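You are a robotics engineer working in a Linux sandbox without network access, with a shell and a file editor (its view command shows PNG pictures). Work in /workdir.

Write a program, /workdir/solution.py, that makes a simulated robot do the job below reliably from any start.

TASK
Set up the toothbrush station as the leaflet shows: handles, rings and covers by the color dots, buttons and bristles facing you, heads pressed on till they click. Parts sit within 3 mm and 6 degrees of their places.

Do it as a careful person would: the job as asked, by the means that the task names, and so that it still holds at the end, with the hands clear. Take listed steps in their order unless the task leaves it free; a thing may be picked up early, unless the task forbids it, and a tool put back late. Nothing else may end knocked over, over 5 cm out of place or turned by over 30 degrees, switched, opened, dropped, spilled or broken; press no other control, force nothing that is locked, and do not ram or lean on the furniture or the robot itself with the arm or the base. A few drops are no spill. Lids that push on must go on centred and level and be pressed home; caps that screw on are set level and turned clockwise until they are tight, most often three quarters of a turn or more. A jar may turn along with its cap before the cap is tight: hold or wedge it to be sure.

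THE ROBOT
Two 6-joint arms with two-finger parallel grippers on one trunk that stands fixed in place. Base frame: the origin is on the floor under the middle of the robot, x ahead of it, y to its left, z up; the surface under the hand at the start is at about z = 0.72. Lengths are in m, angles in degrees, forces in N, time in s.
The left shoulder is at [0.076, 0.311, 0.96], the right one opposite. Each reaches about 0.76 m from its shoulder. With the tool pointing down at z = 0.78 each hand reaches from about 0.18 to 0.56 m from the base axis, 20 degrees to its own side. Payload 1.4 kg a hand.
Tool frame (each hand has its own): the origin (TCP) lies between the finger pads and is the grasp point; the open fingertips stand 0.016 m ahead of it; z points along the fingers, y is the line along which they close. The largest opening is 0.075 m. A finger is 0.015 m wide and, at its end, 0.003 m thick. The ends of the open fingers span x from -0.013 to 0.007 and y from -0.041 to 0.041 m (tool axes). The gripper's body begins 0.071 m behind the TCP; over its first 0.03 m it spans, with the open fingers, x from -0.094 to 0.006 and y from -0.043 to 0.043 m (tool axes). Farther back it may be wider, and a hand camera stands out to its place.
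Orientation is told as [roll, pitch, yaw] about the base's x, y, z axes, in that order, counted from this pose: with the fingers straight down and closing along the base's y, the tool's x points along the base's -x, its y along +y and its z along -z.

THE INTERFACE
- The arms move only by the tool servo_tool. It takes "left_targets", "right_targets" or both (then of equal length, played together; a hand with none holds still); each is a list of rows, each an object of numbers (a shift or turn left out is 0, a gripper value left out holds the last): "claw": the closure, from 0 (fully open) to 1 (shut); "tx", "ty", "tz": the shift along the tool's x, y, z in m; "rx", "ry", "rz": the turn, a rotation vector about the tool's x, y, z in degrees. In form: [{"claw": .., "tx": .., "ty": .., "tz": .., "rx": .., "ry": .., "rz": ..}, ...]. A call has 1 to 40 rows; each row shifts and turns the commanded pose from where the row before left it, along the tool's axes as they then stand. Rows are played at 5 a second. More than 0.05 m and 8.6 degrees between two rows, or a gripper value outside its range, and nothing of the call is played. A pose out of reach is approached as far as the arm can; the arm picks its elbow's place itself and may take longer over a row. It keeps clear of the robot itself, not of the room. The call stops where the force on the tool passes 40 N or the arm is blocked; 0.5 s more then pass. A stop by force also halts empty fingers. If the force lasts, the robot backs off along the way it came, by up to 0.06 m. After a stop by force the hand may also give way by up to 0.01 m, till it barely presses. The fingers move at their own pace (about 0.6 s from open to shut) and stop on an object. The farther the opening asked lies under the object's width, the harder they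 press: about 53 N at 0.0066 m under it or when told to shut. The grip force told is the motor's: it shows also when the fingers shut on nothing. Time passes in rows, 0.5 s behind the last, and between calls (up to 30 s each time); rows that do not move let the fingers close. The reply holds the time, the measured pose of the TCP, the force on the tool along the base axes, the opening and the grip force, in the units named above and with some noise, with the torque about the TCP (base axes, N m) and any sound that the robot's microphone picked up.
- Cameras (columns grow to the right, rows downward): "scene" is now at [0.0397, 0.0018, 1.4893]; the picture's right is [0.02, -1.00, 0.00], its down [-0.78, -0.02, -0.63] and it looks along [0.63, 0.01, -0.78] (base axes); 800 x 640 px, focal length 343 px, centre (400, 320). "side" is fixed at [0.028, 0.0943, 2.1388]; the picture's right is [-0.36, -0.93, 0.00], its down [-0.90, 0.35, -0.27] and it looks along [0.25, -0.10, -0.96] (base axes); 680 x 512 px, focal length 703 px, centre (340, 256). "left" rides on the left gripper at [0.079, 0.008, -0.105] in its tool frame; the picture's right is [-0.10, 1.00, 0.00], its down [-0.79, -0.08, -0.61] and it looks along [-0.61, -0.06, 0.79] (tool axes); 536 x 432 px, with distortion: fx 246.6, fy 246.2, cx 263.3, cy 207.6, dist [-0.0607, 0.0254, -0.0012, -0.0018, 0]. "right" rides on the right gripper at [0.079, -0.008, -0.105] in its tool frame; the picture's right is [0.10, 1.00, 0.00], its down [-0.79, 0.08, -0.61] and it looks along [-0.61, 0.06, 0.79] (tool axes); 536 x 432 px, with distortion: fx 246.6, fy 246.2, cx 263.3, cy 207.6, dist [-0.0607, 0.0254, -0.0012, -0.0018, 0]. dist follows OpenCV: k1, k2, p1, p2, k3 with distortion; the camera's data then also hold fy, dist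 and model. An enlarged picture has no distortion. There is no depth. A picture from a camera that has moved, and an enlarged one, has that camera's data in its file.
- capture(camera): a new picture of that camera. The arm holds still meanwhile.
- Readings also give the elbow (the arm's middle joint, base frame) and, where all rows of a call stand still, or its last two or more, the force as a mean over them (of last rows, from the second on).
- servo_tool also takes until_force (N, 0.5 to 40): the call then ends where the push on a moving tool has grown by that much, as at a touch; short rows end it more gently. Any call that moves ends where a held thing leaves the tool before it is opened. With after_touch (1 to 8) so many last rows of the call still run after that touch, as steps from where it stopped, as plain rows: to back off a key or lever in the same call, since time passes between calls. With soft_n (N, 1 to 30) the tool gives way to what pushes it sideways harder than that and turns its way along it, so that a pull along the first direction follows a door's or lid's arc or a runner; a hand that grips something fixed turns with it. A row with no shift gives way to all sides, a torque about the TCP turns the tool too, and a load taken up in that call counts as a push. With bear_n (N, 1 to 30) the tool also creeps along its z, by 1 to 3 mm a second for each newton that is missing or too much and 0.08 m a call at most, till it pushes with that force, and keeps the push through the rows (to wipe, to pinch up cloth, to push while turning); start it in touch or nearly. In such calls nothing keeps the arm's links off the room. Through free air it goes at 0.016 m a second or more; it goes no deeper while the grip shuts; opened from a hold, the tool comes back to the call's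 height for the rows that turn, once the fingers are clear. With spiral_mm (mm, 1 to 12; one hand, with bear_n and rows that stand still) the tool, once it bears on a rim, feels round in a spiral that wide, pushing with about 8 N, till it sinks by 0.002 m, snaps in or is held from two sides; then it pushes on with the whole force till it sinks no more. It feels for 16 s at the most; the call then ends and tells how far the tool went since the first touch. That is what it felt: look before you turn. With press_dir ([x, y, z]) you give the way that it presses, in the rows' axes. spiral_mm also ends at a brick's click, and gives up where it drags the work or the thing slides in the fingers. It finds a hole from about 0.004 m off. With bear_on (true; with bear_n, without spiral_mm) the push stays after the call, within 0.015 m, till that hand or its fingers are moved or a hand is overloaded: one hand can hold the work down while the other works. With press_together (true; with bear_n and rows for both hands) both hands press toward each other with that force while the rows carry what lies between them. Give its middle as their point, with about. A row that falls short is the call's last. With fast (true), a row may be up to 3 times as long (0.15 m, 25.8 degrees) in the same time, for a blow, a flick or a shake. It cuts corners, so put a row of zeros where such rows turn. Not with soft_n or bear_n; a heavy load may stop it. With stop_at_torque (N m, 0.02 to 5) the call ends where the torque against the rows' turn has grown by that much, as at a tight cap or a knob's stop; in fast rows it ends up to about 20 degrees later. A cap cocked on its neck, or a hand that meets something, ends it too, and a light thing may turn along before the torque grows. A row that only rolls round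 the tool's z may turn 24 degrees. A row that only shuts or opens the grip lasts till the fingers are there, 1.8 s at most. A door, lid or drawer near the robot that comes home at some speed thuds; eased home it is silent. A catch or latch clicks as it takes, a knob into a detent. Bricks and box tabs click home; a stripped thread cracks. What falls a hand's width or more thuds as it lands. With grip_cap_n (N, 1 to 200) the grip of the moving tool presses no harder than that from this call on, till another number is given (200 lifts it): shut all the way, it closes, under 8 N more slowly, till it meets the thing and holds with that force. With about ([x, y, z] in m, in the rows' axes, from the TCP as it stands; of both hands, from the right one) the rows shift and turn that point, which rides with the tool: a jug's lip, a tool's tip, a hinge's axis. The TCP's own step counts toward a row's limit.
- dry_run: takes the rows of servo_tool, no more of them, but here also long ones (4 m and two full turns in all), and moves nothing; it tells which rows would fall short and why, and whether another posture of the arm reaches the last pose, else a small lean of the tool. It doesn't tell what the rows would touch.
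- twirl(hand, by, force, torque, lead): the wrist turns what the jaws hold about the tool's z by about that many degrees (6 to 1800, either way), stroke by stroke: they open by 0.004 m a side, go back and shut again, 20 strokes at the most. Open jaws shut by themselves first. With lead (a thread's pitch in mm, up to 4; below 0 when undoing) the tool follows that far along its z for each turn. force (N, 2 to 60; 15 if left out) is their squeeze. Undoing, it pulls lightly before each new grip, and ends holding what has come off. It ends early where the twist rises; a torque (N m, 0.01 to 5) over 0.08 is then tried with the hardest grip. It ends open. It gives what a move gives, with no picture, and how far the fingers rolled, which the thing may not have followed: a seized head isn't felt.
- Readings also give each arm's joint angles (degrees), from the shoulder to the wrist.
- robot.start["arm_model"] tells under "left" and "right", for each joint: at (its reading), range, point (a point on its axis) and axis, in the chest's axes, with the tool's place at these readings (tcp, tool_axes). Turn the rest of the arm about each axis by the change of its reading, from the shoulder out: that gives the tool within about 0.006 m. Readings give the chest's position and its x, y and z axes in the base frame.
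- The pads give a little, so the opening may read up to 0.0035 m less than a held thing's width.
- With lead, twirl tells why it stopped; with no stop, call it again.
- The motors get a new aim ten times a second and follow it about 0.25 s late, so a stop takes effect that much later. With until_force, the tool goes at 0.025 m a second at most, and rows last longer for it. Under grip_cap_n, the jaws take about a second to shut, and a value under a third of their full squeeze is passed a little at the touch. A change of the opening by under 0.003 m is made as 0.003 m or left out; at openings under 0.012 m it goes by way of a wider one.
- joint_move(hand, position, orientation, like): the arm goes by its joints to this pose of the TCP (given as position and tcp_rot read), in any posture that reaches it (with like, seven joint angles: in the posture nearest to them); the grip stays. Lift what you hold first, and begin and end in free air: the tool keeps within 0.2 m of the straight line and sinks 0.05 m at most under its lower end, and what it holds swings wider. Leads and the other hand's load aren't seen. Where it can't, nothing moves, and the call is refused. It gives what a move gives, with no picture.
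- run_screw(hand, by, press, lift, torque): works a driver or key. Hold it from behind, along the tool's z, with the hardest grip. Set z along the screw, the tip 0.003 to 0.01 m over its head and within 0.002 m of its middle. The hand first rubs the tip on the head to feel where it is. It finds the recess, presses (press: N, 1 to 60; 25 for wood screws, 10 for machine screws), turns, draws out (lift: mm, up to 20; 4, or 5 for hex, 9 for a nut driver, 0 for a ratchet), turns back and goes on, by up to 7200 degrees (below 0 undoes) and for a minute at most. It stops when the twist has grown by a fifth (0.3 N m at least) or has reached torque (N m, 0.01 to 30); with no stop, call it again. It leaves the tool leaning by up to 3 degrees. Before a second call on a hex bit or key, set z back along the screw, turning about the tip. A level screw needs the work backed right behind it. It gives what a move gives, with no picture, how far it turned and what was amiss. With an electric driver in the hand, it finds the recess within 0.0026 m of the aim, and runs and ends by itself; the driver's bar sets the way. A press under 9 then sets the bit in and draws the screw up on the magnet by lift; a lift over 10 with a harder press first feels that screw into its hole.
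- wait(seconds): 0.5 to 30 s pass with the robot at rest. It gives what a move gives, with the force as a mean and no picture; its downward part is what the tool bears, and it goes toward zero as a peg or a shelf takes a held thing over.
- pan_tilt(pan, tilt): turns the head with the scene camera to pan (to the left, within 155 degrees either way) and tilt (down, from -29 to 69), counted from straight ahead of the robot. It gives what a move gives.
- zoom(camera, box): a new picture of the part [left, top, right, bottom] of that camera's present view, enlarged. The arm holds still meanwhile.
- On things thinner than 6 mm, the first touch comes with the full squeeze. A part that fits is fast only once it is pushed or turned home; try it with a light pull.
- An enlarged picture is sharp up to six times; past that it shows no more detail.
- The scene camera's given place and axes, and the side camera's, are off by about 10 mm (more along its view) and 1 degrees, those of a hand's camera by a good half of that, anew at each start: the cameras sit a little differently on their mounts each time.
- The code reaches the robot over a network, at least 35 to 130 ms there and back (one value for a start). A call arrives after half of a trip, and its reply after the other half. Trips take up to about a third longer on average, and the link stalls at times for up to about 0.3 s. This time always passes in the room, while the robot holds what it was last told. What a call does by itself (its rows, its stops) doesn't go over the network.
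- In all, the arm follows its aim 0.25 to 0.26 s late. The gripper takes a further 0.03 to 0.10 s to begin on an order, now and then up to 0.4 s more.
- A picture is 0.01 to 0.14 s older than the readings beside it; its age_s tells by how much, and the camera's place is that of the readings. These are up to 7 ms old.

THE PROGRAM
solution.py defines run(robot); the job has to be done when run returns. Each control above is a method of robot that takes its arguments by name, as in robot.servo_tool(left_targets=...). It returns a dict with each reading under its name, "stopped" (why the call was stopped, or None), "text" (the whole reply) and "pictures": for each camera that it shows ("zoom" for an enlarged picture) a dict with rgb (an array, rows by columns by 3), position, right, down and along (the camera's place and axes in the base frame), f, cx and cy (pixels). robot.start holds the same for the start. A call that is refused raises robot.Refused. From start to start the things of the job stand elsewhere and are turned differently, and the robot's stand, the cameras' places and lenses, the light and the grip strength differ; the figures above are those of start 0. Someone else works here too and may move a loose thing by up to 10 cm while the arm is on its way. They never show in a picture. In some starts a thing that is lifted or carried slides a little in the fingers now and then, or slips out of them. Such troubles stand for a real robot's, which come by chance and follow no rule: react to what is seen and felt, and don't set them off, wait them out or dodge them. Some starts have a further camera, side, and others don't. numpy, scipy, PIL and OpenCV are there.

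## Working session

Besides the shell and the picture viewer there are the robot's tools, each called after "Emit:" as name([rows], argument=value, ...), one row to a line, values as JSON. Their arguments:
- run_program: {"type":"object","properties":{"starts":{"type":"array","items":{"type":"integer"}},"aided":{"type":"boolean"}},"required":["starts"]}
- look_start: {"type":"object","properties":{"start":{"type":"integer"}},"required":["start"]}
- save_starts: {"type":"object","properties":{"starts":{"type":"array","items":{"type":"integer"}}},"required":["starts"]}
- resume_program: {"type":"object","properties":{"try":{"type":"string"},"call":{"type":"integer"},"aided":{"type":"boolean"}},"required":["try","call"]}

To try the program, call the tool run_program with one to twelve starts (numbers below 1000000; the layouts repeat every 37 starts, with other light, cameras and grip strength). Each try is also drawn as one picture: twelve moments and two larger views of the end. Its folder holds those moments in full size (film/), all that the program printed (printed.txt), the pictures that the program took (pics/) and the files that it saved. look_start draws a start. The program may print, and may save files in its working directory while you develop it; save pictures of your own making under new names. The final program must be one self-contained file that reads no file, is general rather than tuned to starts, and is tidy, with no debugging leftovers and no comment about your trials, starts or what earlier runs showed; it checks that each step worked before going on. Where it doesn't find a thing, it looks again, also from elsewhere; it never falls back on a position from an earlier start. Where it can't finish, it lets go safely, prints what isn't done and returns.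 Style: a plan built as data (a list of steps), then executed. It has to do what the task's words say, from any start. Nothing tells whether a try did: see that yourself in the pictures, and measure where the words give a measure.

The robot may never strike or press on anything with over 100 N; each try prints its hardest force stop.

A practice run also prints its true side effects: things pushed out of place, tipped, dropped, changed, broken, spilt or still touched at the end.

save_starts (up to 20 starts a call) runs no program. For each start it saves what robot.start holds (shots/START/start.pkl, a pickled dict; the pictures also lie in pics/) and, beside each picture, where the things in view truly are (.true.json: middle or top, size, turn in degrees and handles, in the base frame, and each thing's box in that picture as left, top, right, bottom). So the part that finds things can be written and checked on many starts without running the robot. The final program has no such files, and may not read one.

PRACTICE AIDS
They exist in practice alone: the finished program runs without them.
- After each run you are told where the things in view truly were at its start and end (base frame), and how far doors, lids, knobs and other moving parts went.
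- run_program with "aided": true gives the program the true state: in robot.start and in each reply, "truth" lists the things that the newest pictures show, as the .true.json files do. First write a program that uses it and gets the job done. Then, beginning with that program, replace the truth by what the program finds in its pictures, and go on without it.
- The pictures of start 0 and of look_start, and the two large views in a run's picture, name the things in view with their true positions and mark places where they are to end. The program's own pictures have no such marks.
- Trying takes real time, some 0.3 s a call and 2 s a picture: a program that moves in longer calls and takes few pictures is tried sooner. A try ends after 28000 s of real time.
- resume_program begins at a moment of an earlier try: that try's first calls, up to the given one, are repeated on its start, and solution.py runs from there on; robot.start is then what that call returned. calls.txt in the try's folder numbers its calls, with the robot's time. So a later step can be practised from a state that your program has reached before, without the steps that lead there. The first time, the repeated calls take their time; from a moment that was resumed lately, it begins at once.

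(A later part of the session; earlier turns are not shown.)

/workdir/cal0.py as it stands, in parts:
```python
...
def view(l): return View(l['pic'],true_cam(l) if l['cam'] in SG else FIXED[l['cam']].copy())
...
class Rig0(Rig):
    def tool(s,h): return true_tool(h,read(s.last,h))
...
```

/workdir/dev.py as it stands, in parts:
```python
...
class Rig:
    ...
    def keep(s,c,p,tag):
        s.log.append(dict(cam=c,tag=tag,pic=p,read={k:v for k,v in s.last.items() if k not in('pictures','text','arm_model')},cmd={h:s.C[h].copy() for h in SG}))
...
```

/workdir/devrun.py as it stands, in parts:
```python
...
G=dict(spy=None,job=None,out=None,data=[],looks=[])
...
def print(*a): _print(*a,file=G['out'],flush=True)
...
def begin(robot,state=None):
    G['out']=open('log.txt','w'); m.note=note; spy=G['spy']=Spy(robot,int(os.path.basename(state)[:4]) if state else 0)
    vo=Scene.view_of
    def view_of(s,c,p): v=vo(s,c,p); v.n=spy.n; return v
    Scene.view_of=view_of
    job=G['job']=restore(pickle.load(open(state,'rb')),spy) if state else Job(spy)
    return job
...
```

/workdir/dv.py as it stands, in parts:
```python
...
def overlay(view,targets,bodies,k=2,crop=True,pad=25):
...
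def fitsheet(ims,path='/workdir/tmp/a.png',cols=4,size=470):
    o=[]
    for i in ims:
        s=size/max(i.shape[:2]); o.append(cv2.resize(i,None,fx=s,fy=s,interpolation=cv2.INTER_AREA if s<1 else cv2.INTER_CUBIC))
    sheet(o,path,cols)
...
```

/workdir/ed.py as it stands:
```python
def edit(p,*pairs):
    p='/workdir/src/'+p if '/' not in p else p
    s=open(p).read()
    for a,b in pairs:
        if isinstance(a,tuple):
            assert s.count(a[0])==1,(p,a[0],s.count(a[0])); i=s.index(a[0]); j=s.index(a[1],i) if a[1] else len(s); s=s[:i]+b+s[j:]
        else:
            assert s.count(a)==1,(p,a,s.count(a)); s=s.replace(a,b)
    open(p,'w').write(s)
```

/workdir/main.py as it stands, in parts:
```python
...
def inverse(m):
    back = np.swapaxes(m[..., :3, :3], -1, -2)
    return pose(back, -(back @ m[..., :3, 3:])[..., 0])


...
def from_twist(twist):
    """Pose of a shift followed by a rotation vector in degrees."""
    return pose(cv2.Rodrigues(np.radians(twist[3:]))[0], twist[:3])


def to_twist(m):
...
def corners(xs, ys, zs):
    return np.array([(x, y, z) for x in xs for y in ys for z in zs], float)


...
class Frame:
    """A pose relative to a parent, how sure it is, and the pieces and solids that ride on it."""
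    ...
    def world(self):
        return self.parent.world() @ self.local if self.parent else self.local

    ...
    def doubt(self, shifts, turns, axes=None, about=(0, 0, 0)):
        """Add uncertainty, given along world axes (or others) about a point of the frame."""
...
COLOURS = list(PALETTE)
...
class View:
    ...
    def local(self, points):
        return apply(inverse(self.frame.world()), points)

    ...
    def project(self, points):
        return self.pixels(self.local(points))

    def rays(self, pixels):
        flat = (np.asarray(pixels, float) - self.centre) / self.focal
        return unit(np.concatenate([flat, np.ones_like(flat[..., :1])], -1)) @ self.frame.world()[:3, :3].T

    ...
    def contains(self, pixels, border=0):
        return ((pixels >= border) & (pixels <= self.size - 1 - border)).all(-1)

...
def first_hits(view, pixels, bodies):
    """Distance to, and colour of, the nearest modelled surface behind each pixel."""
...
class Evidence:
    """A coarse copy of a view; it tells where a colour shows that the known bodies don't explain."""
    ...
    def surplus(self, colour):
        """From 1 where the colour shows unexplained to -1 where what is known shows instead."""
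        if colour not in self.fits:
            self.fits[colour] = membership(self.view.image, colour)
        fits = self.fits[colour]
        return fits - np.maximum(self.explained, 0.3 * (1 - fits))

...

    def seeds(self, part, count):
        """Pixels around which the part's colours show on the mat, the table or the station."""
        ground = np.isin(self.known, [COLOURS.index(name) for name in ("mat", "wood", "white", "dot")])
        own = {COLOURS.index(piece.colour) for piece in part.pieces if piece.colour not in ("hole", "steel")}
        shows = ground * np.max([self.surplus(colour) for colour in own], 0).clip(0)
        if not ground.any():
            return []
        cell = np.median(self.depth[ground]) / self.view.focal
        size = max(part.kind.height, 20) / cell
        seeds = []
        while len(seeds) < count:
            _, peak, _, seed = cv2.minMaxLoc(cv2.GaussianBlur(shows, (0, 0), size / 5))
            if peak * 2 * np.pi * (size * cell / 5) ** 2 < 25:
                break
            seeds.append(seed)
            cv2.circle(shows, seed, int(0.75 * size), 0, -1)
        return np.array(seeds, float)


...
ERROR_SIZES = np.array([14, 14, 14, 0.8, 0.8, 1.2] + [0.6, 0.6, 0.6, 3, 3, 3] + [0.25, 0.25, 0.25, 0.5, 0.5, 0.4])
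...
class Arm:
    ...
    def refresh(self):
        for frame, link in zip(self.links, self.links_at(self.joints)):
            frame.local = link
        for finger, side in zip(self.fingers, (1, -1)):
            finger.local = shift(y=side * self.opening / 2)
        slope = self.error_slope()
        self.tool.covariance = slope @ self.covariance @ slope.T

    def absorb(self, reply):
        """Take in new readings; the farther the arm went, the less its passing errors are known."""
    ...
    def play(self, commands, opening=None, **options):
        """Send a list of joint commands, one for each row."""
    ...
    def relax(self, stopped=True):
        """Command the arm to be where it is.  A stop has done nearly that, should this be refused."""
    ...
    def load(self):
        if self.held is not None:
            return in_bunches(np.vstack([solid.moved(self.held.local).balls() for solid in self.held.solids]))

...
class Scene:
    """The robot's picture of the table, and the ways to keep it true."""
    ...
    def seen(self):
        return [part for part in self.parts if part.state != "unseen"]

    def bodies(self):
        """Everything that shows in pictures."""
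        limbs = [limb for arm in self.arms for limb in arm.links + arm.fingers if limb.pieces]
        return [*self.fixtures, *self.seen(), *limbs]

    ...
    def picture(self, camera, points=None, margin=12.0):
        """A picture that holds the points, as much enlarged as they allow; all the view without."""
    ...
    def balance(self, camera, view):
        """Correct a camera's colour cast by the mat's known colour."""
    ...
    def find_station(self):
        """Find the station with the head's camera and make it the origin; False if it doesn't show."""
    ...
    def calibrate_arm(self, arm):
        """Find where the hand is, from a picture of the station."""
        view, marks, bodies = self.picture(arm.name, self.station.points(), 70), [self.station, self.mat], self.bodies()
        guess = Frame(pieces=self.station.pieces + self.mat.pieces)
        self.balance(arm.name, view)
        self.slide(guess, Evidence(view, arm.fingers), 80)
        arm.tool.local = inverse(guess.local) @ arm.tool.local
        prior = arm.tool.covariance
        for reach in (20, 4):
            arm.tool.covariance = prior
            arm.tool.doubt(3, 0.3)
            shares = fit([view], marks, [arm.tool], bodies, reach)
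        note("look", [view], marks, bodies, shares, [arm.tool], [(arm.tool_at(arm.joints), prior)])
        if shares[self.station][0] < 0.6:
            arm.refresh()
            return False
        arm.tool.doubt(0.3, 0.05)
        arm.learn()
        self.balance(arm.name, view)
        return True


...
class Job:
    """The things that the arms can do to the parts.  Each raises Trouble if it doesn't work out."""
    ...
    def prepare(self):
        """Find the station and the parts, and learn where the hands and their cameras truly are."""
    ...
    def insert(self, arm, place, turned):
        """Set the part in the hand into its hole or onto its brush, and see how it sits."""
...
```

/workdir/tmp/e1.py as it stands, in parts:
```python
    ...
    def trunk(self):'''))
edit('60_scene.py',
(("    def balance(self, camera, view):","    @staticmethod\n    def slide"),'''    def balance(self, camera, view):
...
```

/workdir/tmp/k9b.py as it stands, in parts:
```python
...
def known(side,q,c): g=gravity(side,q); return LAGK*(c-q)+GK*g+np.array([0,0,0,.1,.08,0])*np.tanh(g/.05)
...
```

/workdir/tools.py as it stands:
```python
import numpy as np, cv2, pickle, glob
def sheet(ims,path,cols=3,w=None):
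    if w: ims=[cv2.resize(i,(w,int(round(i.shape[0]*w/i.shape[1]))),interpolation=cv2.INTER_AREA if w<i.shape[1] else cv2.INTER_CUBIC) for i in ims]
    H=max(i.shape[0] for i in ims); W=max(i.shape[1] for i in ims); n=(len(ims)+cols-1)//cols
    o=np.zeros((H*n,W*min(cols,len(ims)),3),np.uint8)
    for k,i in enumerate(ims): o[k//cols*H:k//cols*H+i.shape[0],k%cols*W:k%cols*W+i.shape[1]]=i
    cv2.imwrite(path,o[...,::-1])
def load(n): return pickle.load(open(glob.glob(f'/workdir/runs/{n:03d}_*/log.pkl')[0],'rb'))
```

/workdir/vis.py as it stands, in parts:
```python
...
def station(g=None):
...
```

View /workdir/tmp/a.png

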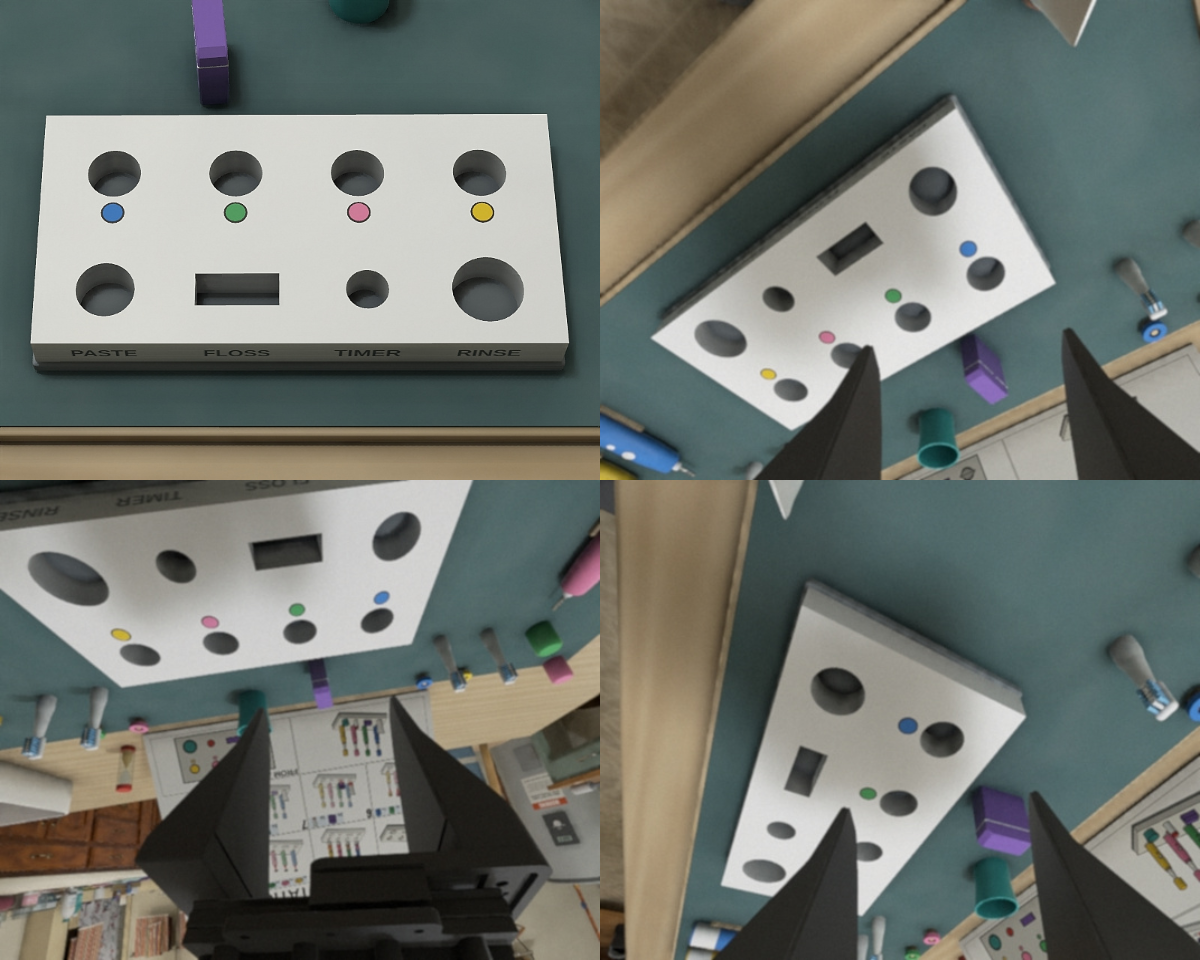

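```bash
cd /workdir && ls runs/019_start8 runs/019_start8/pics | head -50; cat runs/019_start8/pics/$(ls runs/019_start8/pics | grep zoom | grep json | head -1); head -30 runs/019_start8/calls.txt | cut -c1-150; du -sh runs
```

```text
runs/019_start8:
calls.pkl
calls.txt
data.pkl
film
film.png
log.txt
looks.pkl
pics
printed.txt
raw
solution.py

runs/019_start8/pics:
000_left.json
000_left.png
000_right.json
000_right.png
000_scene.json
000_scene.png
000_side.json
000_side.png
001_left.json
001_left.png
002_right.json
002_right.png
010_scene.json
010_scene.png
011_zoom.json
011_zoom.png
012_zoom.json
012_zoom.png
013_zoom.json
013_zoom.png
014_zoom.json
014_zoom.png
015_zoom.json
015_zoom.png
017_zoom.json
017_zoom.png
023_zoom.json
023_zoom.png
027_zoom.json
027_zoom.png
028_zoom.json
028_zoom.png
034_zoom.json
034_zoom.png
037_zoom.json
037_zoom.png
{"position": [0.0255, -0.0002, 1.474], "right": [-0.0016, -1.0, 0.0], "down": [-0.8826, 0.0014, -0.4702], "along": [0.4702, -0.0007, -0.8826], "f": 366.4, "cx": 400.0, "cy": 320.0, "age_s": 0.04}1 0.1 s capture
2 0.1 s capture
3 1.0 s joint_move
4 4.0 s servo_tool
5 4.7 s joint_move
6 5.5 s joint_move
7 6.6 s pan_tilt
8 7.7 s wait
9 7.7 s capture
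10 7.8 s zoom
11 8.3 s zoom
12 8.5 s zoom
13 8.6 s zoom
14 22.8 s zoom
15 22.9 s zoom
16 28.7 s servo_tool
17 29.4 s joint_move
18 30.8 s servo_tool
19 31.8 s servo_tool
20 31.8 s zoom
21 32.8 s servo_tool
22 33.7 s servo_tool
23 33.8 s zoom
24 34.0 s zoom
25 37.2 s servo_tool
26 38.0 s joint_move
27 39.1 s servo_tool
28 40.1 s servo_tool
29 40.2 s zoom
30 41.1 s servo_tool
5.5G	runs
```

```bash
cd /workdir && cat > rp.py <<'EOF'
"""dev: replays the calls of a run (open loop) so that the vision code can be rerun on its pictures"""
import sys,glob,pickle,json,os; sys.path.insert(0,'/workdir')
import devrun; from dv import *
class Replay:
    Refused=KeyError
    def __init__(s,name):
        s.d=sorted(glob.glob(f'/workdir/runs/{name}*'))[0]; s.calls=pickle.load(open(s.d+'/calls.pkl','rb')); s.i=0
        k=s.d.split('start')[-1]; p=f'/workdir/shots/{k}/start.pkl'
        s.start=pickle.load(open(p,'rb')) if os.path.exists(p) else pickle.load(open(s.d+'/start.pkl','rb'))
        files=[f for f in sorted(glob.glob(s.d+'/pics/*.json')) if 'true' not in f and not f.split('/')[-1].startswith('000')]
        s.files=dict(zip([c[0] for c in s.calls if c[1] in('zoom','capture')],files))
    def __getattr__(s,name):
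        def call(**kw):
            while s.calls[s.i][1]!=name: s.i+=1
            n,_,k,r=s.calls[s.i]; s.i+=1; s.n=n; r=dict(r)
            if n in s.files:
                f=s.files[n]; p=json.load(open(f)); p['rgb']=cv2.imread(f[:-5]+'.png')[...,::-1].copy(); r['pictures']={'zoom' if name=='zoom' else kw['camera']:p}
            return r
        return call
EOF
cat dv.py | head -40; cat > tmp/r8.py <<'EOF'
import sys; sys.path.insert(0,'/workdir')
from rp import *
import main as m
R=Replay('019_start8'); J=Job(R); S=J.scene
ob=Scene.balance
def bal(s,c,v):
    e=Evidence(v,s.bodies()); sh=e.view.image[e.known==COLOURS.index('mat')]; print(R.n,c,'tint',np.median(sh,0),len(sh),end=' '); ob(s,c,v); print(s.gains[c].round(2))
Scene.balance=bal
os_=Scene.slide; ims=[]
def slide(b,e,reach):
    r=os_(b,e,reach)
    if reach==80:
        print('slide',b.local[:3,3],r); ims.append(overlay(e.view,[b],[b],crop=False)); ims.append(np.dstack([e.surplus(COLOURS.index(c))*127+128 for c in('white','mat','hole')]).astype(np.uint8))
    return r
Scene.slide=staticmethod(slide)
try: J.prepare()
except Exception as e: print(repr(e))
fitsheet(ims,cols=2,size=400)
EOF
python tmp/r8.py
```

```text
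"""dev helpers on top of main.py"""
import sys; sys.path.insert(0,'/workdir')
import main as m
from main import *
from tools import sheet, load
import pickle,time
np.set_printoptions(suppress=True,linewidth=200,precision=2)
def overlay(view,targets,bodies,k=2,crop=True,pad=25):
    im=cv2.resize(np.clip(view.image,0,255).astype(np.uint8),None,fx=k,fy=k,interpolation=cv2.INTER_CUBIC); P=[]
    for b in targets:
        o=Outline(view,b,bodies)
        if len(o.points)<4: continue
        o.search(1.); sl=np.maximum(1.,.35*o.scale); off,r,_=o.choose(np.zeros(len(o.points)),sl[:,None]); P.append(o.pixels)
        for u,a,rr,s in zip((o.pixels+.5)*k-.5,off,r,sl):
            cv2.circle(im,tuple(np.round(u*16).astype(int)),18,(0,255,0) if abs(a)<s and rr>.15 else (255,0,255),-1,cv2.LINE_AA,4)
    if crop and P:
        P=np.vstack(P); a=np.maximum(P.min(0)-pad,0).astype(int)*k; b=(P.max(0)+pad).astype(int)*k; im=im[a[1]:b[1],a[0]:b[0]]
    return im
def fitsheet(ims,path='/workdir/tmp/a.png',cols=4,size=470):
    o=[]
    for i in ims:
        s=size/max(i.shape[:2]); o.append(cv2.resize(i,None,fx=s,fy=s,interpolation=cv2.INTER_AREA if s<1 else cv2.INTER_CUBIC))
    sheet(o,path,cols)
def old_view(l,M):
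    """view from old logs; M in metres, base frame of start 0"""
    p=l['pic']; M=M.copy(); M[:3,3]=(M[:3,3]-[.4045,-.0195,.766])*1e3
    return View(p['rgb'].astype(np.float32),p['f'],(p['cx']-.5,p['cy']-.5),Frame(M))
10 scene tint [107.5 133.  127.5] 8521 [0.99 1.   1.01]
10 scene tint [100.   126.93 125.42] 7635 [1.01 0.99 0.99]
24 left tint [ 84.5  107.25 107.5 ] 22794 [1.03 1.   0.97]
slide [  1.98 -45.45   0.  ] 85659.66833037786
33 left tint [ 83.8  103.35 100.5 ] 11934 [1.02 1.   0.97]
slide [ -1.28 -26.06   0.  ] 79657.39521680502
42 left tint [ 86.41 109.04 106.  ] 21288 [1.03 1.   0.97]
slide [  3.32 -57.27   0.  ] 66050.39662962602
Trouble("the left camera doesn't show the station")
```

View /workdir/tmp/a.png

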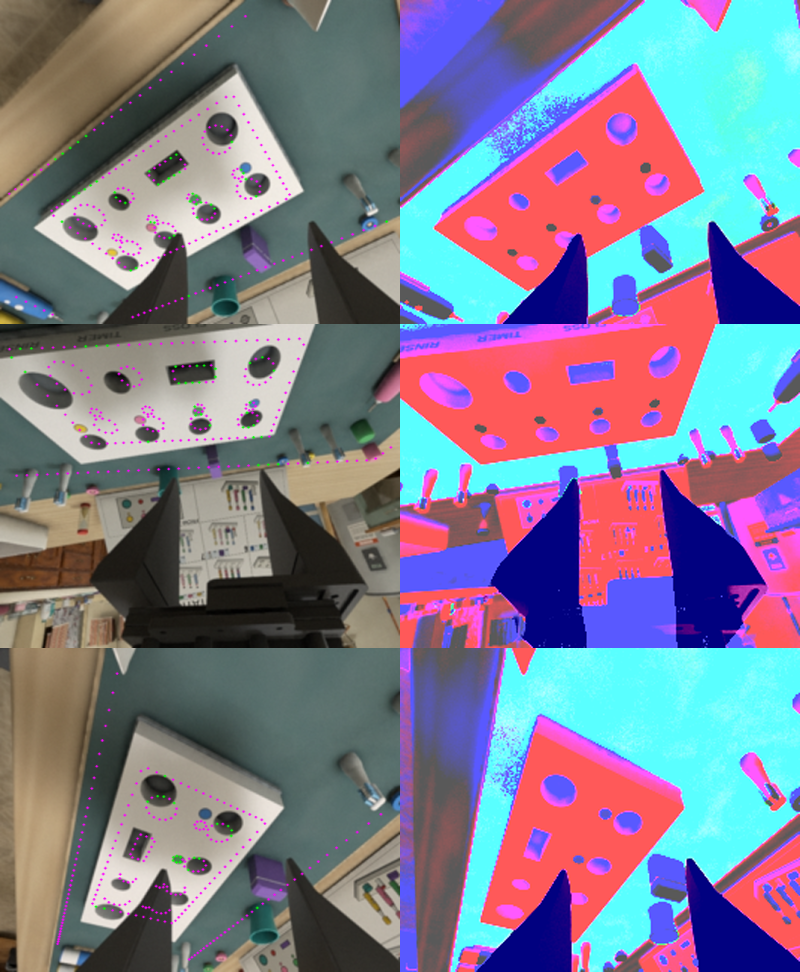

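```bash
cd /workdir && sed -n 1,100p src/10_geometry.py && sed -n 1,106p src/20_pieces.py
```

```text
"""Sets up the toothbrush station with two arms and their cameras.

Lengths are in mm, angles in degrees, forces in N.  Poses are 4x4 matrices in the
station's frame: origin in the middle of its top, x away from the robot, z up.
"""
from contextlib import contextmanager, suppress
from dataclasses import dataclass
from functools import partial
from itertools import groupby, product

import cv2
import numpy as np
from scipy.optimize import linear_sum_assignment
from scipy.sparse.csgraph import dijkstra
from scipy.spatial import ConvexHull

cv2.setNumThreads(1)


def note(*_, **__): pass


class Trouble(Exception):
    """An action did not work out; its step may be tried again."""


# ---------------------------------------------------------------- rigid motions

X, Y, Z = np.eye(3)


def pose(rotation=np.eye(3), position=(0, 0, 0)):
    rotation, position = np.asarray(rotation), np.asarray(position)
    result = np.zeros(np.broadcast_shapes(rotation.shape[:-2], position.shape[:-1]) + (4, 4))
    result[..., :3, :3] = rotation
    result[..., :3, 3] = position
    result[..., 3, 3] = 1
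    return result


def shift(x=0.0, y=0.0, z=0.0):
    return pose(position=np.stack(np.broadcast_arrays(x, y, z), -1))


def turn(axis, degrees):
    """Rotation about a unit axis; an array of angles gives an array of poses."""
    angle = np.radians(degrees)[..., None, None]
    skew = np.array([[0, -axis[2], axis[1]], [axis[2], 0, -axis[0]], [-axis[1], axis[0], 0]])
    return pose(np.eye(3) + np.sin(angle) * skew + (1 - np.cos(angle)) * (skew @ skew))


def inverse(m):
    back = np.swapaxes(m[..., :3, :3], -1, -2)
    return pose(back, -(back @ m[..., :3, 3:])[..., 0])


def apply(m, points):
    points = np.asarray(points, float)
    if points.ndim == 1:
        return m[..., :3, :3] @ points + m[..., :3, 3]
    return points @ np.swapaxes(m[..., :3, :3], -1, -2) + m[..., None, :3, 3]


def from_twist(twist):
    """Pose of a shift followed by a rotation vector in degrees."""
    return pose(cv2.Rodrigues(np.radians(twist[3:]))[0], twist[:3])


def to_twist(m):
    r = m[:3, :3]
    vector = np.array([r[2, 1] - r[1, 2], r[0, 2] - r[2, 0], r[1, 0] - r[0, 1]]) / 2
    sine, cosine = norm(vector), (np.trace(r) - 1) / 2
    if cosine < -0.9:
        vector = cv2.Rodrigues(r.copy())[0][:, 0]
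    elif sine > 1e-12:
        vector *= np.arctan2(sine, cosine) / sine
    return np.r_[m[:3, 3], np.degrees(vector)]


def norm(v):
    return np.sqrt(np.sum(np.square(v), -1))


def unit(v):
    return v / np.maximum(norm(v), 1e-12)[..., None]


def angle_between(a, b):
    return np.degrees(np.arccos(np.clip(np.sum(unit(a) * unit(b), -1), -1, 1)))


def heading_of(m):
    return np.degrees(np.arctan2(m[1, 0] - m[0, 1], m[0, 0] + m[1, 1]))


def wrap(degrees, period=360):
    return (degrees + period / 2) % period - period / 2


def between(a, b, share):
# ---------------------------------------------------------------- models for seeing

class Piece:
    """A convex bit of one colour, or a flat mark facing one way.

    Pieces without edges are never fitted; they only hide what lies behind them.
    """

    def __init__(self, colour, points, edges=True, facing=None):
        self.colour, self.edges, self.facing = colour, edges, facing
        self.points = np.asarray(points, float)
        self.planes = np.unique(ConvexHull(self.points).equations.round(4), axis=0)
        self.centre = (self.points.min(0) + self.points.max(0)) / 2
        self.radius = norm(self.points - self.centre).max()

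    def entry(self, eye, rays):
        """Distance along each unit ray at which it enters the piece; inf on a miss."""
        depth = np.full(len(rays), np.inf)
        along = rays @ (self.centre - eye)
        near = np.flatnonzero(norm(self.centre - eye) ** 2 - along ** 2 < self.radius ** 2)
        if len(near):
            slope = rays[near] @ self.planes[:, :3].T + 1e-12
            cut = -(self.planes[:, :3] @ eye + self.planes[:, 3]) / slope
            enter = np.where(slope < 0, cut, 0).max(1)
            leave = np.where(slope > 0, cut, np.inf).min(1)
            depth[near] = np.where((0 < enter) & (enter < leave), enter, np.inf)
        return depth

    def shows(self, eye):
        return self.facing is None or unit(eye - self.centre) @ self.facing > 0.1

    def rim(self, eye):
        """Indices of the corners on the outline as seen from the eye, in order."""
        ahead = -self.planes[np.argmax(self.planes[:, :3] @ eye + self.planes[:, 3]), :3]
        right = unit(np.cross(ahead, np.eye(3)[np.argmin(abs(ahead))]))
        flat = (self.points - eye) @ np.c_[right, np.cross(ahead, right), ahead]
        flat = flat[:, :2] / np.maximum(flat[:, 2:], 1e-6)
        return cv2.convexHull((flat - flat.mean(0)).astype(np.float32), returnPoints=False)[:, 0]


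def circle(radius, z, facets=36):
    angle = np.arange(facets) * 2 * np.pi / facets
    return np.c_[radius * np.cos(angle), radius * np.sin(angle), np.full(facets, z)]


def lathe(colour, *profile, at=np.eye(4), facets=36, edges=True):
    """A round piece from (height, radius) pairs."""
    return Piece(colour, apply(at, np.vstack([circle(r, z, facets) for z, r in profile])), edges)


def mark(colour, outline, at):
    points = np.vstack([outline, outline + 0.05 * Z])
    return Piece(colour, apply(at, points), facing=at[:3, 2])


def disc(colour, radius, at):
    return mark(colour, circle(radius, 0), at)


def corners(xs, ys, zs):
    return np.array([(x, y, z) for x in xs for y in ys for z in zs], float)


def block(colour, xs, ys, zs, edges=True):
    return Piece(colour, corners(xs, ys, zs), edges)


class Frame:
    """A pose relative to a parent, how sure it is, and the pieces and solids that ride on it."""

    def __init__(self, local=np.eye(4), parent=None, pieces=(), solids=()):
        self.local, self.parent = local.copy(), parent
        self.pieces, self.solids = list(pieces), list(solids)
        self.covariance = np.zeros((6, 6))

    def chain(self):
        return [self] + (self.parent.chain() if self.parent else [])

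    def world(self):
        return self.parent.world() @ self.local if self.parent else self.local

    def points(self):
        return apply(self.world(), np.vstack([piece.points for piece in self.pieces]))

    def placed_solids(self):
        return [solid.moved(self.world()) for solid in self.solids]

    def attach(self, parent):
        world = self.world()
        self.parent = parent
        self.local = inverse(parent.world()) @ world if parent else world

    def doubt(self, shifts, turns, axes=None, about=(0, 0, 0)):
        """Add uncertainty, given along world axes (or others) about a point of the frame."""
        axes = np.eye(3) if axes is None else axes[:3, :3]
        back = self.world()[:3, :3].T @ axes
        lever = np.radians(np.cross(about, back.T).T)
        spread = np.block([[back, lever], [np.zeros((3, 3)), back]])
        spread = spread * np.r_[np.broadcast_to(shifts, 3), np.broadcast_to(turns, 3)]
        self.covariance = self.covariance + spread @ spread.T

    def reset(self, local, shifts, turns, **where):
        self.local, self.covariance = local.copy(), np.zeros((6, 6))
        self.doubt(shifts, turns, **where)
```

```bash
cd /workdir && cat src/40_fitting.py
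```

```text
# ---------------------------------------------------------------- fitting outlines

class View:
    """An undistorted picture and the frame of the camera that took it."""

    def __init__(self, image, focal, centre, frame):
        self.image, self.focal, self.centre, self.frame = image, focal, np.asarray(centre), frame
        self.size = np.array(image.shape[1::-1])

    def local(self, points):
        return apply(inverse(self.frame.world()), points)

    def pixels(self, local):
        return self.focal * local[..., :2] / np.maximum(local[..., 2:], 1e-3) + self.centre

    def project(self, points):
        return self.pixels(self.local(points))

    def rays(self, pixels):
        flat = (np.asarray(pixels, float) - self.centre) / self.focal
        return unit(np.concatenate([flat, np.ones_like(flat[..., :1])], -1)) @ self.frame.world()[:3, :3].T

    def on_level(self, pixels, z):
        eye, rays = self.frame.world()[:3, 3], self.rays(pixels)
        return eye + rays * (z - eye[2]) / rays[..., 2:]

    def contains(self, pixels, border=0):
        return ((pixels >= border) & (pixels <= self.size - 1 - border)).all(-1)

    def sample(self, pixels):
        return cv2.remap(self.image, pixels.astype(np.float32), None, cv2.INTER_CUBIC,
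                         borderMode=cv2.BORDER_REPLICATE)

    def shade(self, local):
        """How deep points lie in the shadow between the fingers, if this is a hand's view."""
        away = norm(apply(self.frame.local, local) - (-15, 0, -40))
        return np.clip((70 - away) / 35, 0, 1) * (self.frame.parent is not None)


def first_hits(view, pixels, bodies):
    """Distance to, and colour of, the nearest modelled surface behind each pixel."""
    depth, colour = np.full(len(pixels), np.inf), np.full(len(pixels), -1)
    eye, rays = view.frame.world()[:3, 3], view.rays(pixels)
    for body in bodies:
        world = body.world()
        own_eye, own_rays = apply(inverse(world), eye), rays @ world[:3, :3]
        for piece in body.pieces:
            if piece.shows(own_eye):
                entry = piece.entry(own_eye, own_rays)
                colour[entry < depth] = COLOURS.index(piece.colour)
                depth = np.minimum(depth, entry)
    return depth, colour


class Outline:
    """Points on the visible outline of a body in a view, and the edges found near them."""

    SPACING = 5.0
    STEP_ASIDE = 0.7
    SHEEN_DEPTH = 1.8

    def __init__(self, view, body, bodies):
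        self.view, self.body = view, body
        to_view = inverse(view.frame.world()) @ body.world()
        eye = inverse(to_view)[:3, 3]
        found = [self.along(piece, eye) for piece in body.pieces if piece.edges and piece.shows(eye)]
        points, outward, inside, spacing = (np.concatenate(column) for column in zip(*found))
        local = apply(to_view, points)
        pixels = view.pixels(local)
        keep = np.flatnonzero((local[:, 2] > 15) & view.contains(pixels, 4))
        normals = unit((outward[keep] @ to_view[:3, :3].T)[:, :2])
        aside = normals * np.maximum(self.STEP_ASIDE * view.focal / local[keep, 2:], 1.7)
        depth, colour = first_hits(view, np.vstack([pixels[keep] - aside, pixels[keep] + aside]), bodies)
        depth, colour, distance = depth.reshape(2, -1), colour.reshape(2, -1), norm(local[keep])
        seen = (colour[0] == inside[keep]) & (colour[1] != inside[keep])
        seen &= (depth[0] > distance - 14) & (depth[1] > distance - 4)
        keep = keep[seen]
        self.points, self.pixels, self.normals = points[keep], pixels[keep], normals[seen]
        self.inside, self.spacing = inside[keep], spacing[keep]
        self.scale, self.shade = view.focal / local[keep, 2], view.shade(local[keep])

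    def along(self, piece, eye):
        start = piece.points[piece.rim(eye)]
        end = np.roll(start, -1, 0)
        a, b = unit(start - eye), unit(end - eye)
        arc = np.r_[0, np.cumsum(norm(b - a))]
        distance = norm(piece.centre - eye)
        step = max(self.SPACING / self.view.focal, 0.6 / distance, arc[-1] / 160)
        count = int(arc[-1] / step) + 4
        at = np.interp((np.arange(count) + 0.5) * arc[-1] / count, arc, np.arange(len(arc)))
        side, share = at.astype(int), (at % 1)[:, None]
        outward = unit(np.cross(a, b))[side]
        outward *= -np.sign(outward @ (piece.points.mean(0) - eye))[:, None]
        return (start[side] + share * (end - start)[side], outward,
                np.full(count, COLOURS.index(piece.colour)), np.full(count, arc[-1] / count * distance))

    def search(self, reach):
        """Rate every place within reach (mm) across the outline as the body's edge."""
        self.reach = max(2.5, reach * np.median(self.scale))
        step = max(0.5, self.reach / 14)
        lag = max(1, round(0.9 / step))
        gap = max(lag, round(2.0 / step))
        depth = max(gap, round(self.SHEEN_DEPTH * np.median(self.scale) / step))
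        count = int(self.reach / step) + 1
        across = np.arange(-count - depth, count + gap + 1) * step
        line = self.pixels[:, None] + across[:, None] * self.normals[:, None]
        tangent = (self.normals[:, ::-1] * (0.8, -0.8))[:, None]
        profile = (self.view.sample(line + tangent) + self.view.sample(line - tangent)) / 2
        middle = np.arange(depth, len(across) - gap)
        change = profile[:, middle + lag] - profile[:, middle - lag]
        contrast = norm(change)
        fitting = self.colour_fit(profile, middle - depth, middle - gap, middle + gap)
        before, peak, after = contrast[:, :-2], contrast[:, 1:-1], contrast[:, 2:]
        is_peak = (peak >= before) & (peak > after) & self.view.contains(line[:, middle[1:-1]], 2)
        nudge = 0.5 * (before - after) / np.minimum(before - 2 * peak + after, -1e-6)
        self.offsets = across[middle[1:-1]] + step * nudge * is_peak
        self.rating = is_peak * fitting[:, 1:-1] * peak ** 2 / (peak ** 2 + 18.0 ** 2) * (peak / 60) ** 0.2
        self.polarity = np.tanh(change[:, 1:-1].sum(-1) / (peak + 1))

    def colour_fit(self, profile, deep, inner, outer):
        """How well the colours on both sides speak for an edge of the body.

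        Glossy sides fade to grey at the outline; there it is enough that the colour changes the right way.
        """
        kinds, shade = self.inside[:, None], self.shade[:, None]
        member, unlike = membership(profile, kinds, shade), unlikeness(profile, kinds)
        plain = (0.1 + member[:, inner]) * (1.1 - 0.7 * member[:, outer]) / 1.21
        trend = np.clip((unlike[:, outer] - unlike[:, inner]) / 0.08, 0, 1)
        return np.maximum(plain, trend * (0.15 + 0.55 * membership(profile[:, deep], kinds, shade, 1.0)))

    def best_shift(self):
        """How far across itself the outline moves under the best shift in the picture."""
        steps = np.linspace(-self.reach, self.reach, 29)
        near = np.exp(-0.5 * ((self.offsets[:, None] - steps[:, None]) / (self.reach / 12)) ** 2)
        rated = (near * self.rating[:, None]).max(-1)
        shifts = np.stack(np.meshgrid(steps, steps), -1).reshape(-1, 2)
        shifts = shifts[norm(shifts) <= self.reach]
        moved = shifts @ self.normals.T
        index = np.rint((moved + self.reach) / (steps[1] - steps[0])).astype(int)
        total = rated[np.arange(len(rated)), index].sum(1) * (1 - 0.15 * norm(shifts) / self.reach)
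        return moved[np.argmax(total)]

    def linearise(self, free):
        """How far the outline has moved across itself, and its derivatives by the frames."""
        world = apply(self.body.world(), self.points)
        local = self.view.local(world)
        moved = np.sum((self.view.pixels(local) - self.pixels) * self.normals, 1)
        slope = np.c_[self.normals, -np.sum(self.normals * local[:, :2], 1) / local[:, 2]]
        slope = (slope * self.view.focal / local[:, 2:]) @ self.view.frame.world()[:3, :3].T
        jacobian = np.zeros((len(world), 6 * len(free) + 1))
        for index, frame in enumerate(free):
            sign = (frame in self.body.chain()) - (frame in self.view.frame.chain())
            if sign:
                at = frame.world()
                own = sign * slope @ at[:3, :3]
                lever = np.radians(np.cross(apply(inverse(at), world), own))
                jacobian[:, 6 * index:6 * index + 6] = np.c_[own, lever]
        return moved, jacobian

    def choose(self, expected, width):
        """The likeliest edge near the expected offsets: its offset, rating and polarity."""
        score = self.rating * np.exp(-0.5 * ((self.offsets - expected[:, None]) / width) ** 2)
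        pick = np.arange(len(score)), score.argmax(1)
        return self.offsets[pick], self.rating[pick], self.polarity[pick]

    def noise(self):
        return np.hypot(0.3, 0.1 * self.scale)


def fit(views, targets, free, bodies, reach=4.0):
    """Move the free frames, as far as their doubt allows, till the targets' outlines lie on edges.

    Returns for each target the share of its visible outline that does, and that outline's length.
    """
    start = [frame.local.copy() for frame in free]
    prior = np.zeros((6 * len(free) + 1,) * 2)
    prior[-1, -1] = 1 / 0.3 ** 2
    for index, frame in enumerate(free):
        part = slice(6 * index, 6 * index + 6)
        prior[part, part] = np.linalg.inv(frame.covariance + 1e-6 * np.eye(6))
    state, information, first = np.zeros(len(prior)), prior, True
    while True:
        outlines = [Outline(view, body, bodies) for view in views for body in targets]
        outlines = [outline for outline in outlines if len(outline.points) >= 4]
        for outline in outlines:
            outline.search(reach)
        for narrowing in (0.35, 0.25, 0.18, 0.14):
            information, pull = prior.copy(), -prior @ state
            for outline in outlines:
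                moved, jacobian = outline.linearise(free)
                expected = outline.best_shift() if first and reach > 2 else moved
                width = np.maximum(outline.reach * narrowing, 2 * outline.noise())
                offset, rating, polarity = outline.choose(expected, width[:, None])
                jacobian[:, -1] = polarity
                weight = rating / (1 + (2 * (offset - expected) / width) ** 2) ** 2
                weight *= np.minimum(1, outline.spacing / 4) / outline.noise() ** 2
                information += jacobian.T @ (jacobian * weight[:, None])
                pull += jacobian.T @ (weight * (offset - moved - polarity * state[-1]))
            state += np.linalg.solve(information, pull)
            for index, frame in enumerate(free):
                frame.local = start[index] @ from_twist(state[6 * index:6 * index + 6])
            first = False
        if reach <= 1.0:
            break
        reach = max(1.0, reach / 2.5)
    covariance = np.linalg.inv(information)
    for index, frame in enumerate(free):
        frame.covariance = covariance[6 * index:6 * index + 6, 6 * index:6 * index + 6]
    return {body: support([outline for outline in outlines if outline.body is body]) for body in targets}


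def support(outlines, tolerance=0.35):
    """The share of the outlines that lies within the tolerance (mm) of an edge, and their length."""
    good, length = 0.0, 1e-6
    for outline in outlines:
        moved, _ = outline.linearise([])
        slack = np.maximum(1.0, tolerance * outline.scale)
        offset, rating, _ = outline.choose(moved, slack[:, None])
        good += outline.spacing @ ((abs(offset - moved) < slack) * np.minimum(1, rating / 0.3))
        length += outline.spacing.sum()
    return good / length, length
```

```bash
cd /workdir && python - <<'EOF'
from ed import edit
edit('45_seeking.py',
("    def seeds(self, part, count):",'''    def align(self, frame, bodies):
        """Move a frame that carries the camera to where the colours of other bodies show best.

        Poses are drawn from its doubt, then ever closer about the best of them.
        """
        view, start, random = self.view, frame.local, np.random.default_rng(0)
        grid = np.linspace(-0.25, 1.25, 70)
        pixels = corners(grid, grid, (0,))[:, :2] * view.size
        depth, colours = first_hits(view, pixels, bodies)
        points = view.frame.world()[:3, 3] + view.rays(pixels[colours >= 0]) * depth[colours >= 0, None]
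        kinds, index, counts = np.unique(colours[colours >= 0], return_inverse=True, return_counts=True)
        maps = np.array([cv2.GaussianBlur(self.surplus(kind), (0, 0), 2) for kind in kinds])

        def score(twist):
            frame.local = start @ from_twist(twist)
            spots = view.project(points)
            column, row = np.clip(spots, 0, view.size - 1).astype(int).T
            weights = view.contains(spots) * (self.known[row, column] < 0) / np.sqrt(counts[index])
            return weights @ maps[index, row, column] / (weights.sum() + 10)

        mean, spread = np.zeros(6), 2 * frame.covariance
        for _ in range(12):
            best = np.array(sorted(random.multivariate_normal(mean, spread, 200), key=score)[-25:])
            mean, spread = best.mean(0), 0.3 * spread + np.cov(best.T)
        frame.local = start @ from_twist(mean)

    def seeds(self, part, count):'''))
edit('60_scene.py',
("""        guess = Frame(pieces=self.station.pieces + self.mat.pieces)
        self.balance(arm.name, view)
        self.slide(guess, Evidence(view, arm.fingers), 80)
        arm.tool.local = inverse(guess.local) @ arm.tool.local
        prior = arm.tool.covariance
        for reach in (20, 4):
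            arm.tool.covariance = prior
            arm.tool.doubt(3, 0.3)
            shares""","""        self.balance(arm.name, view)
        arm.tool.doubt(3, 0.3)
        prior = arm.tool.covariance
        Evidence(view, [arm.tool, *arm.fingers]).align(arm.tool, marks)
        for reach in (12, 4):
            arm.tool.covariance = prior
            shares"""))
edit('/workdir/devrun.py',("    G['out']=open('log.txt','w');","    pickle.dump({k:v for k,v in robot.start.items() if k!='pictures'},open('start.pkl','wb'))\n    G['out']=open('log.txt','w');"))
EOF
python build.py; cat > tmp/r8.py <<'EOF'
import sys,copy; sys.path.insert(0,'/workdir')
from rp import *
import main as m
m.print=print
rng=np.random.default_rng(1)
oc=Scene.calibrate_arm
def cal(s,arm):
    view=s.picture(arm.name,s.station.points(),70); pic=s.picture; keep={k:copy.deepcopy(getattr(arm,k)) for k in('error','covariance')}; g=s.gains[arm.name]; im=view.image
    def once(extra):
        for k,v in keep.items(): setattr(arm,k,v.copy())
        arm.error=arm.error+extra; arm.refresh(); s.gains[arm.name]=g; view.image=im; s.picture=lambda *a,**k:view
        b=arm.tool.local; r=oc(s,arm); s.picture=pic; return r,b
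    first=arm.covariance[9,9]>8
    res=''
    if first:
        once(0); truth=arm.error.copy()
        res=''.join('+' if once(truth-keep['error']+1.2*rng.normal(size=18)*ERROR_SIZES)[0] else '-' for _ in range(int(sys.argv[1])))
    t=time.process_time(); r,b=once(0); print('  ',arm.name,r,to_twist(inverse(b)@arm.tool.local).round(0),res,'%.1fs'%(time.process_time()-t)) if first or not r else 0
    return r
Scene.calibrate_arm=cal
Job.travel=lambda s,arm,tool,solids=None: (arm.play([arm.joints]),arm.relax(False))
for name in sys.argv[2:]:
    print(name); R=Replay(name); J=Job(R); S=J.scene
    # drive by the log: find the station, then each calibration picture
    S.find_station(); k=0
    for i,(n,call,kw,r) in enumerate(R.calls[:130]):
        if call=='zoom' and kw['camera']!='scene':
            arm=[a for a in S.arms if a.name==kw['camera']][0]
            last=[c for c in R.calls[:i] if 'left_position' in c[3]][-1][3]; arm.absorb(last)
            isst=kw['box'][2]-kw['box'][0]>0 and (R.calls[i-1][1]=='zoom' or R.calls[i-1][1]=='joint_move' or name[:3]=='018' and R.calls[i-2][1]!='servo_tool')
            if R.calls[i-1][1]=='zoom' and R.calls[i-1][2]['camera']==kw['camera']:
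                R.i=i; cal(S,arm); k+=1
                if k>=2 or name.endswith('t8') and 0: break
EOF
python tmp/r8.py 10 019_start8 019_start9 019_start11 018_start1 018_start2 018_start10
```

```text
019_start8
   left True [-6. 16. 21. -4.  4.  3.] ++++++++++ 0.9s
019_start9
   left True [ -9. -14.   1.  -1.  -1.   4.] ++++++++++ 0.9s
   right True [ 2.  5. -9.  1. -2. -1.] ++++++++++ 0.9s
019_start11
   left True [-7. 10. 16. -1. -0. -0.] ++++++++++ 0.8s
   right True [-4.  1.  2. -1.  1.  2.] ++++++++++ 0.9s
018_start1
   left True [ 8.  7. 13. -1.  3.  5.] ++++++++++ 0.8s
   right True [12. 14. -4. -0. -4.  3.] ++++++++++ 0.8s
018_start2
   left True [ 8.  2. 16. -0.  0.  0.] ++++++++++ 0.8s
   right True [ 5. -5. 19.  0.  2.  4.] +++-++++++ 0.8s
018_start10
   left True [-10.   8.  14.  -1.   1.   3.] ++++++++++ 0.8s
```

```bash
cd /workdir && python - <<'EOF'
import pickle,glob
for r in ['019_start9','019_start37','018_start1','017_start0']:
    L=pickle.load(open(f'runs/{r}/looks.pkl','rb')); seen=set()
    for l in L:
        for k,t in l['truth'].items():
            if 'head' in k and (k,t['n']) not in seen and t['centre'][2]>.85:
                seen.add((k,t['n'])); print(r,t['n'],k,t['centre'],t['yaw'],t['tilt'])
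EOF
grep -h "placed.*head\|lined up.*head\|HEADS" runs/019_start9/log.txt | cut -c1-200
```

```text
 448   593s lined up blue head [0.1 0.3 2.4 0.3 0.6 0.3]
 463   615s placed blue head [-0.0 -0.2 -1.6 0.5 0.5 3.9]
 493   658s lined up yellow head [1.0 0.4 3.8 -0.4 0.2 0.1]
 508   680s placed yellow head [-0.7 -0.1 -0.7 -0.4 0.0 -3.7]
 535   724s lined up green head [0.7 -0.3 5.1 0.0 0.0 0.1]
 546   737s lined up green head [0.7 0.0 3.1 -0.0 -0.1 0.0]
 565   760s lined up green head [0.7 -0.9 7.1 0.1 0.4 -0.1]
 580   782s placed green head [0.4 0.2 -0.1 0.2 0.8 1.5]
 605   823s lined up pink head [0.4 0.6 2.4 -0.2 -0.9 0.2]
 619   843s placed pink head [-0.1 -0.1 0.4 -0.9 0.3 0.6]
HEADS blue ? (handle 2.0; believed 6 2); yellow ? (handle -3.0; believed -7 -3); pink ? (handle -2.0; believed -1 -2); green ? (handle 0.0; believed 2 0)
```

```bash
cd /workdir && grep -h "truth.*head\|FINAL.*head" runs/01[5-9]*/log.txt | cut -c1-200 | head -12; python - <<'EOF'
import pickle,glob
names=set()
for f in glob.glob('runs/01[6-9]*/looks.pkl'):
    try: L=pickle.load(open(f,'rb'))
    except Exception as e: continue
    seen=set()
    for l in L:
        for k,t in l['truth'].items():
            names.add(k)
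            if 'head' in k and (k,t['n']) not in seen: seen.add((k,t['n'])); print(f[5:16],t['n'],k,t['centre'],t['yaw'],t['tilt']) if len(seen)<4 else 0
print(names)
EOF
grep -A14 "lined up blue head" runs/019_start9/log.txt | grep -v settle | cut -c1-220
```

```text
{'green bristle cover', 'teal rinse cup', 'green toothbrush handle', 'small toothpaste tube', 'pink toothbrush handle', 'pink name ring', 'yellow bristle cover', 'pink bristle cover', 'blue name ring', 'green name ring', 'red sand timer', 'blue bristle cover', 'yellow toothbrush handle', 'yellow name ring', 'blue toothbrush handle', 'purple floss case'}
 448   593s lined up blue head [0.1 0.3 2.4 0.3 0.6 0.3]
 452   598s   look st 1.00/320 blue head 0.85/169 blue handle 0.72/302 blue ring 0.75/97 | tool [-0.0 -0.5 -0.0 0.0 -0.0 0.0] blue head [0.1 0.0 -0.3 -0.1 -0.1 0.4] blue handle [0.0 0.1 -0.0 -0.2 -0.0 0.0]
 452   598s lowered blue head [-0.8 0.8 -4.5 0.7 1.4 0.8]
 453   601s seated blue head [4.2 -2.4 8.3 0.2 0.1 0.8] [-2.7, 0.9, 2.5]
 454   603s press 8 [-0.3, -0.6, 6.1] [31.2 93.5 111.9] 
 455   604s press 14 [2.1, -0.4, 13.0] [28.5 94.6 109.4] 
 456   606s EVENT heard: snap stopped: None widths 0.0125 0.0289
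 456   606s press 19 [0.4, -0.9, 14.5] [25.5 95.3 105.3] snap
 463   615s   look st 0.99/289 blue head 0.92/254 blue handle 0.60/228 blue ring 0.44/39 | tool [-0.3 0.8 1.4 -0.0 0.0 -0.0] blue head [-0.0 -0.2 -1.6 0.5 0.5 3.4] blue handle [-0.0 -0.0 0.1 0.0 -0.0 -0.0]
 463   615s placed blue head [-0.0 -0.2 -1.6 0.5 0.5 3.9]
 463   615s == saved yellow head
 465   615s GRASP yellow head right cost 3.4 pitch 20 side 15 z 22 open 28  cpu 125
 465   615s travel left 28 10.3
 468   624s travel right 28 21.7
 472   629s   look yellow head 0.92/169 | tool [-0.1 0.7 0.2 -0.2 -0.0 0.0] yellow head [0.3 0.1 0.1 -0.1 0.0 -0.0]
```

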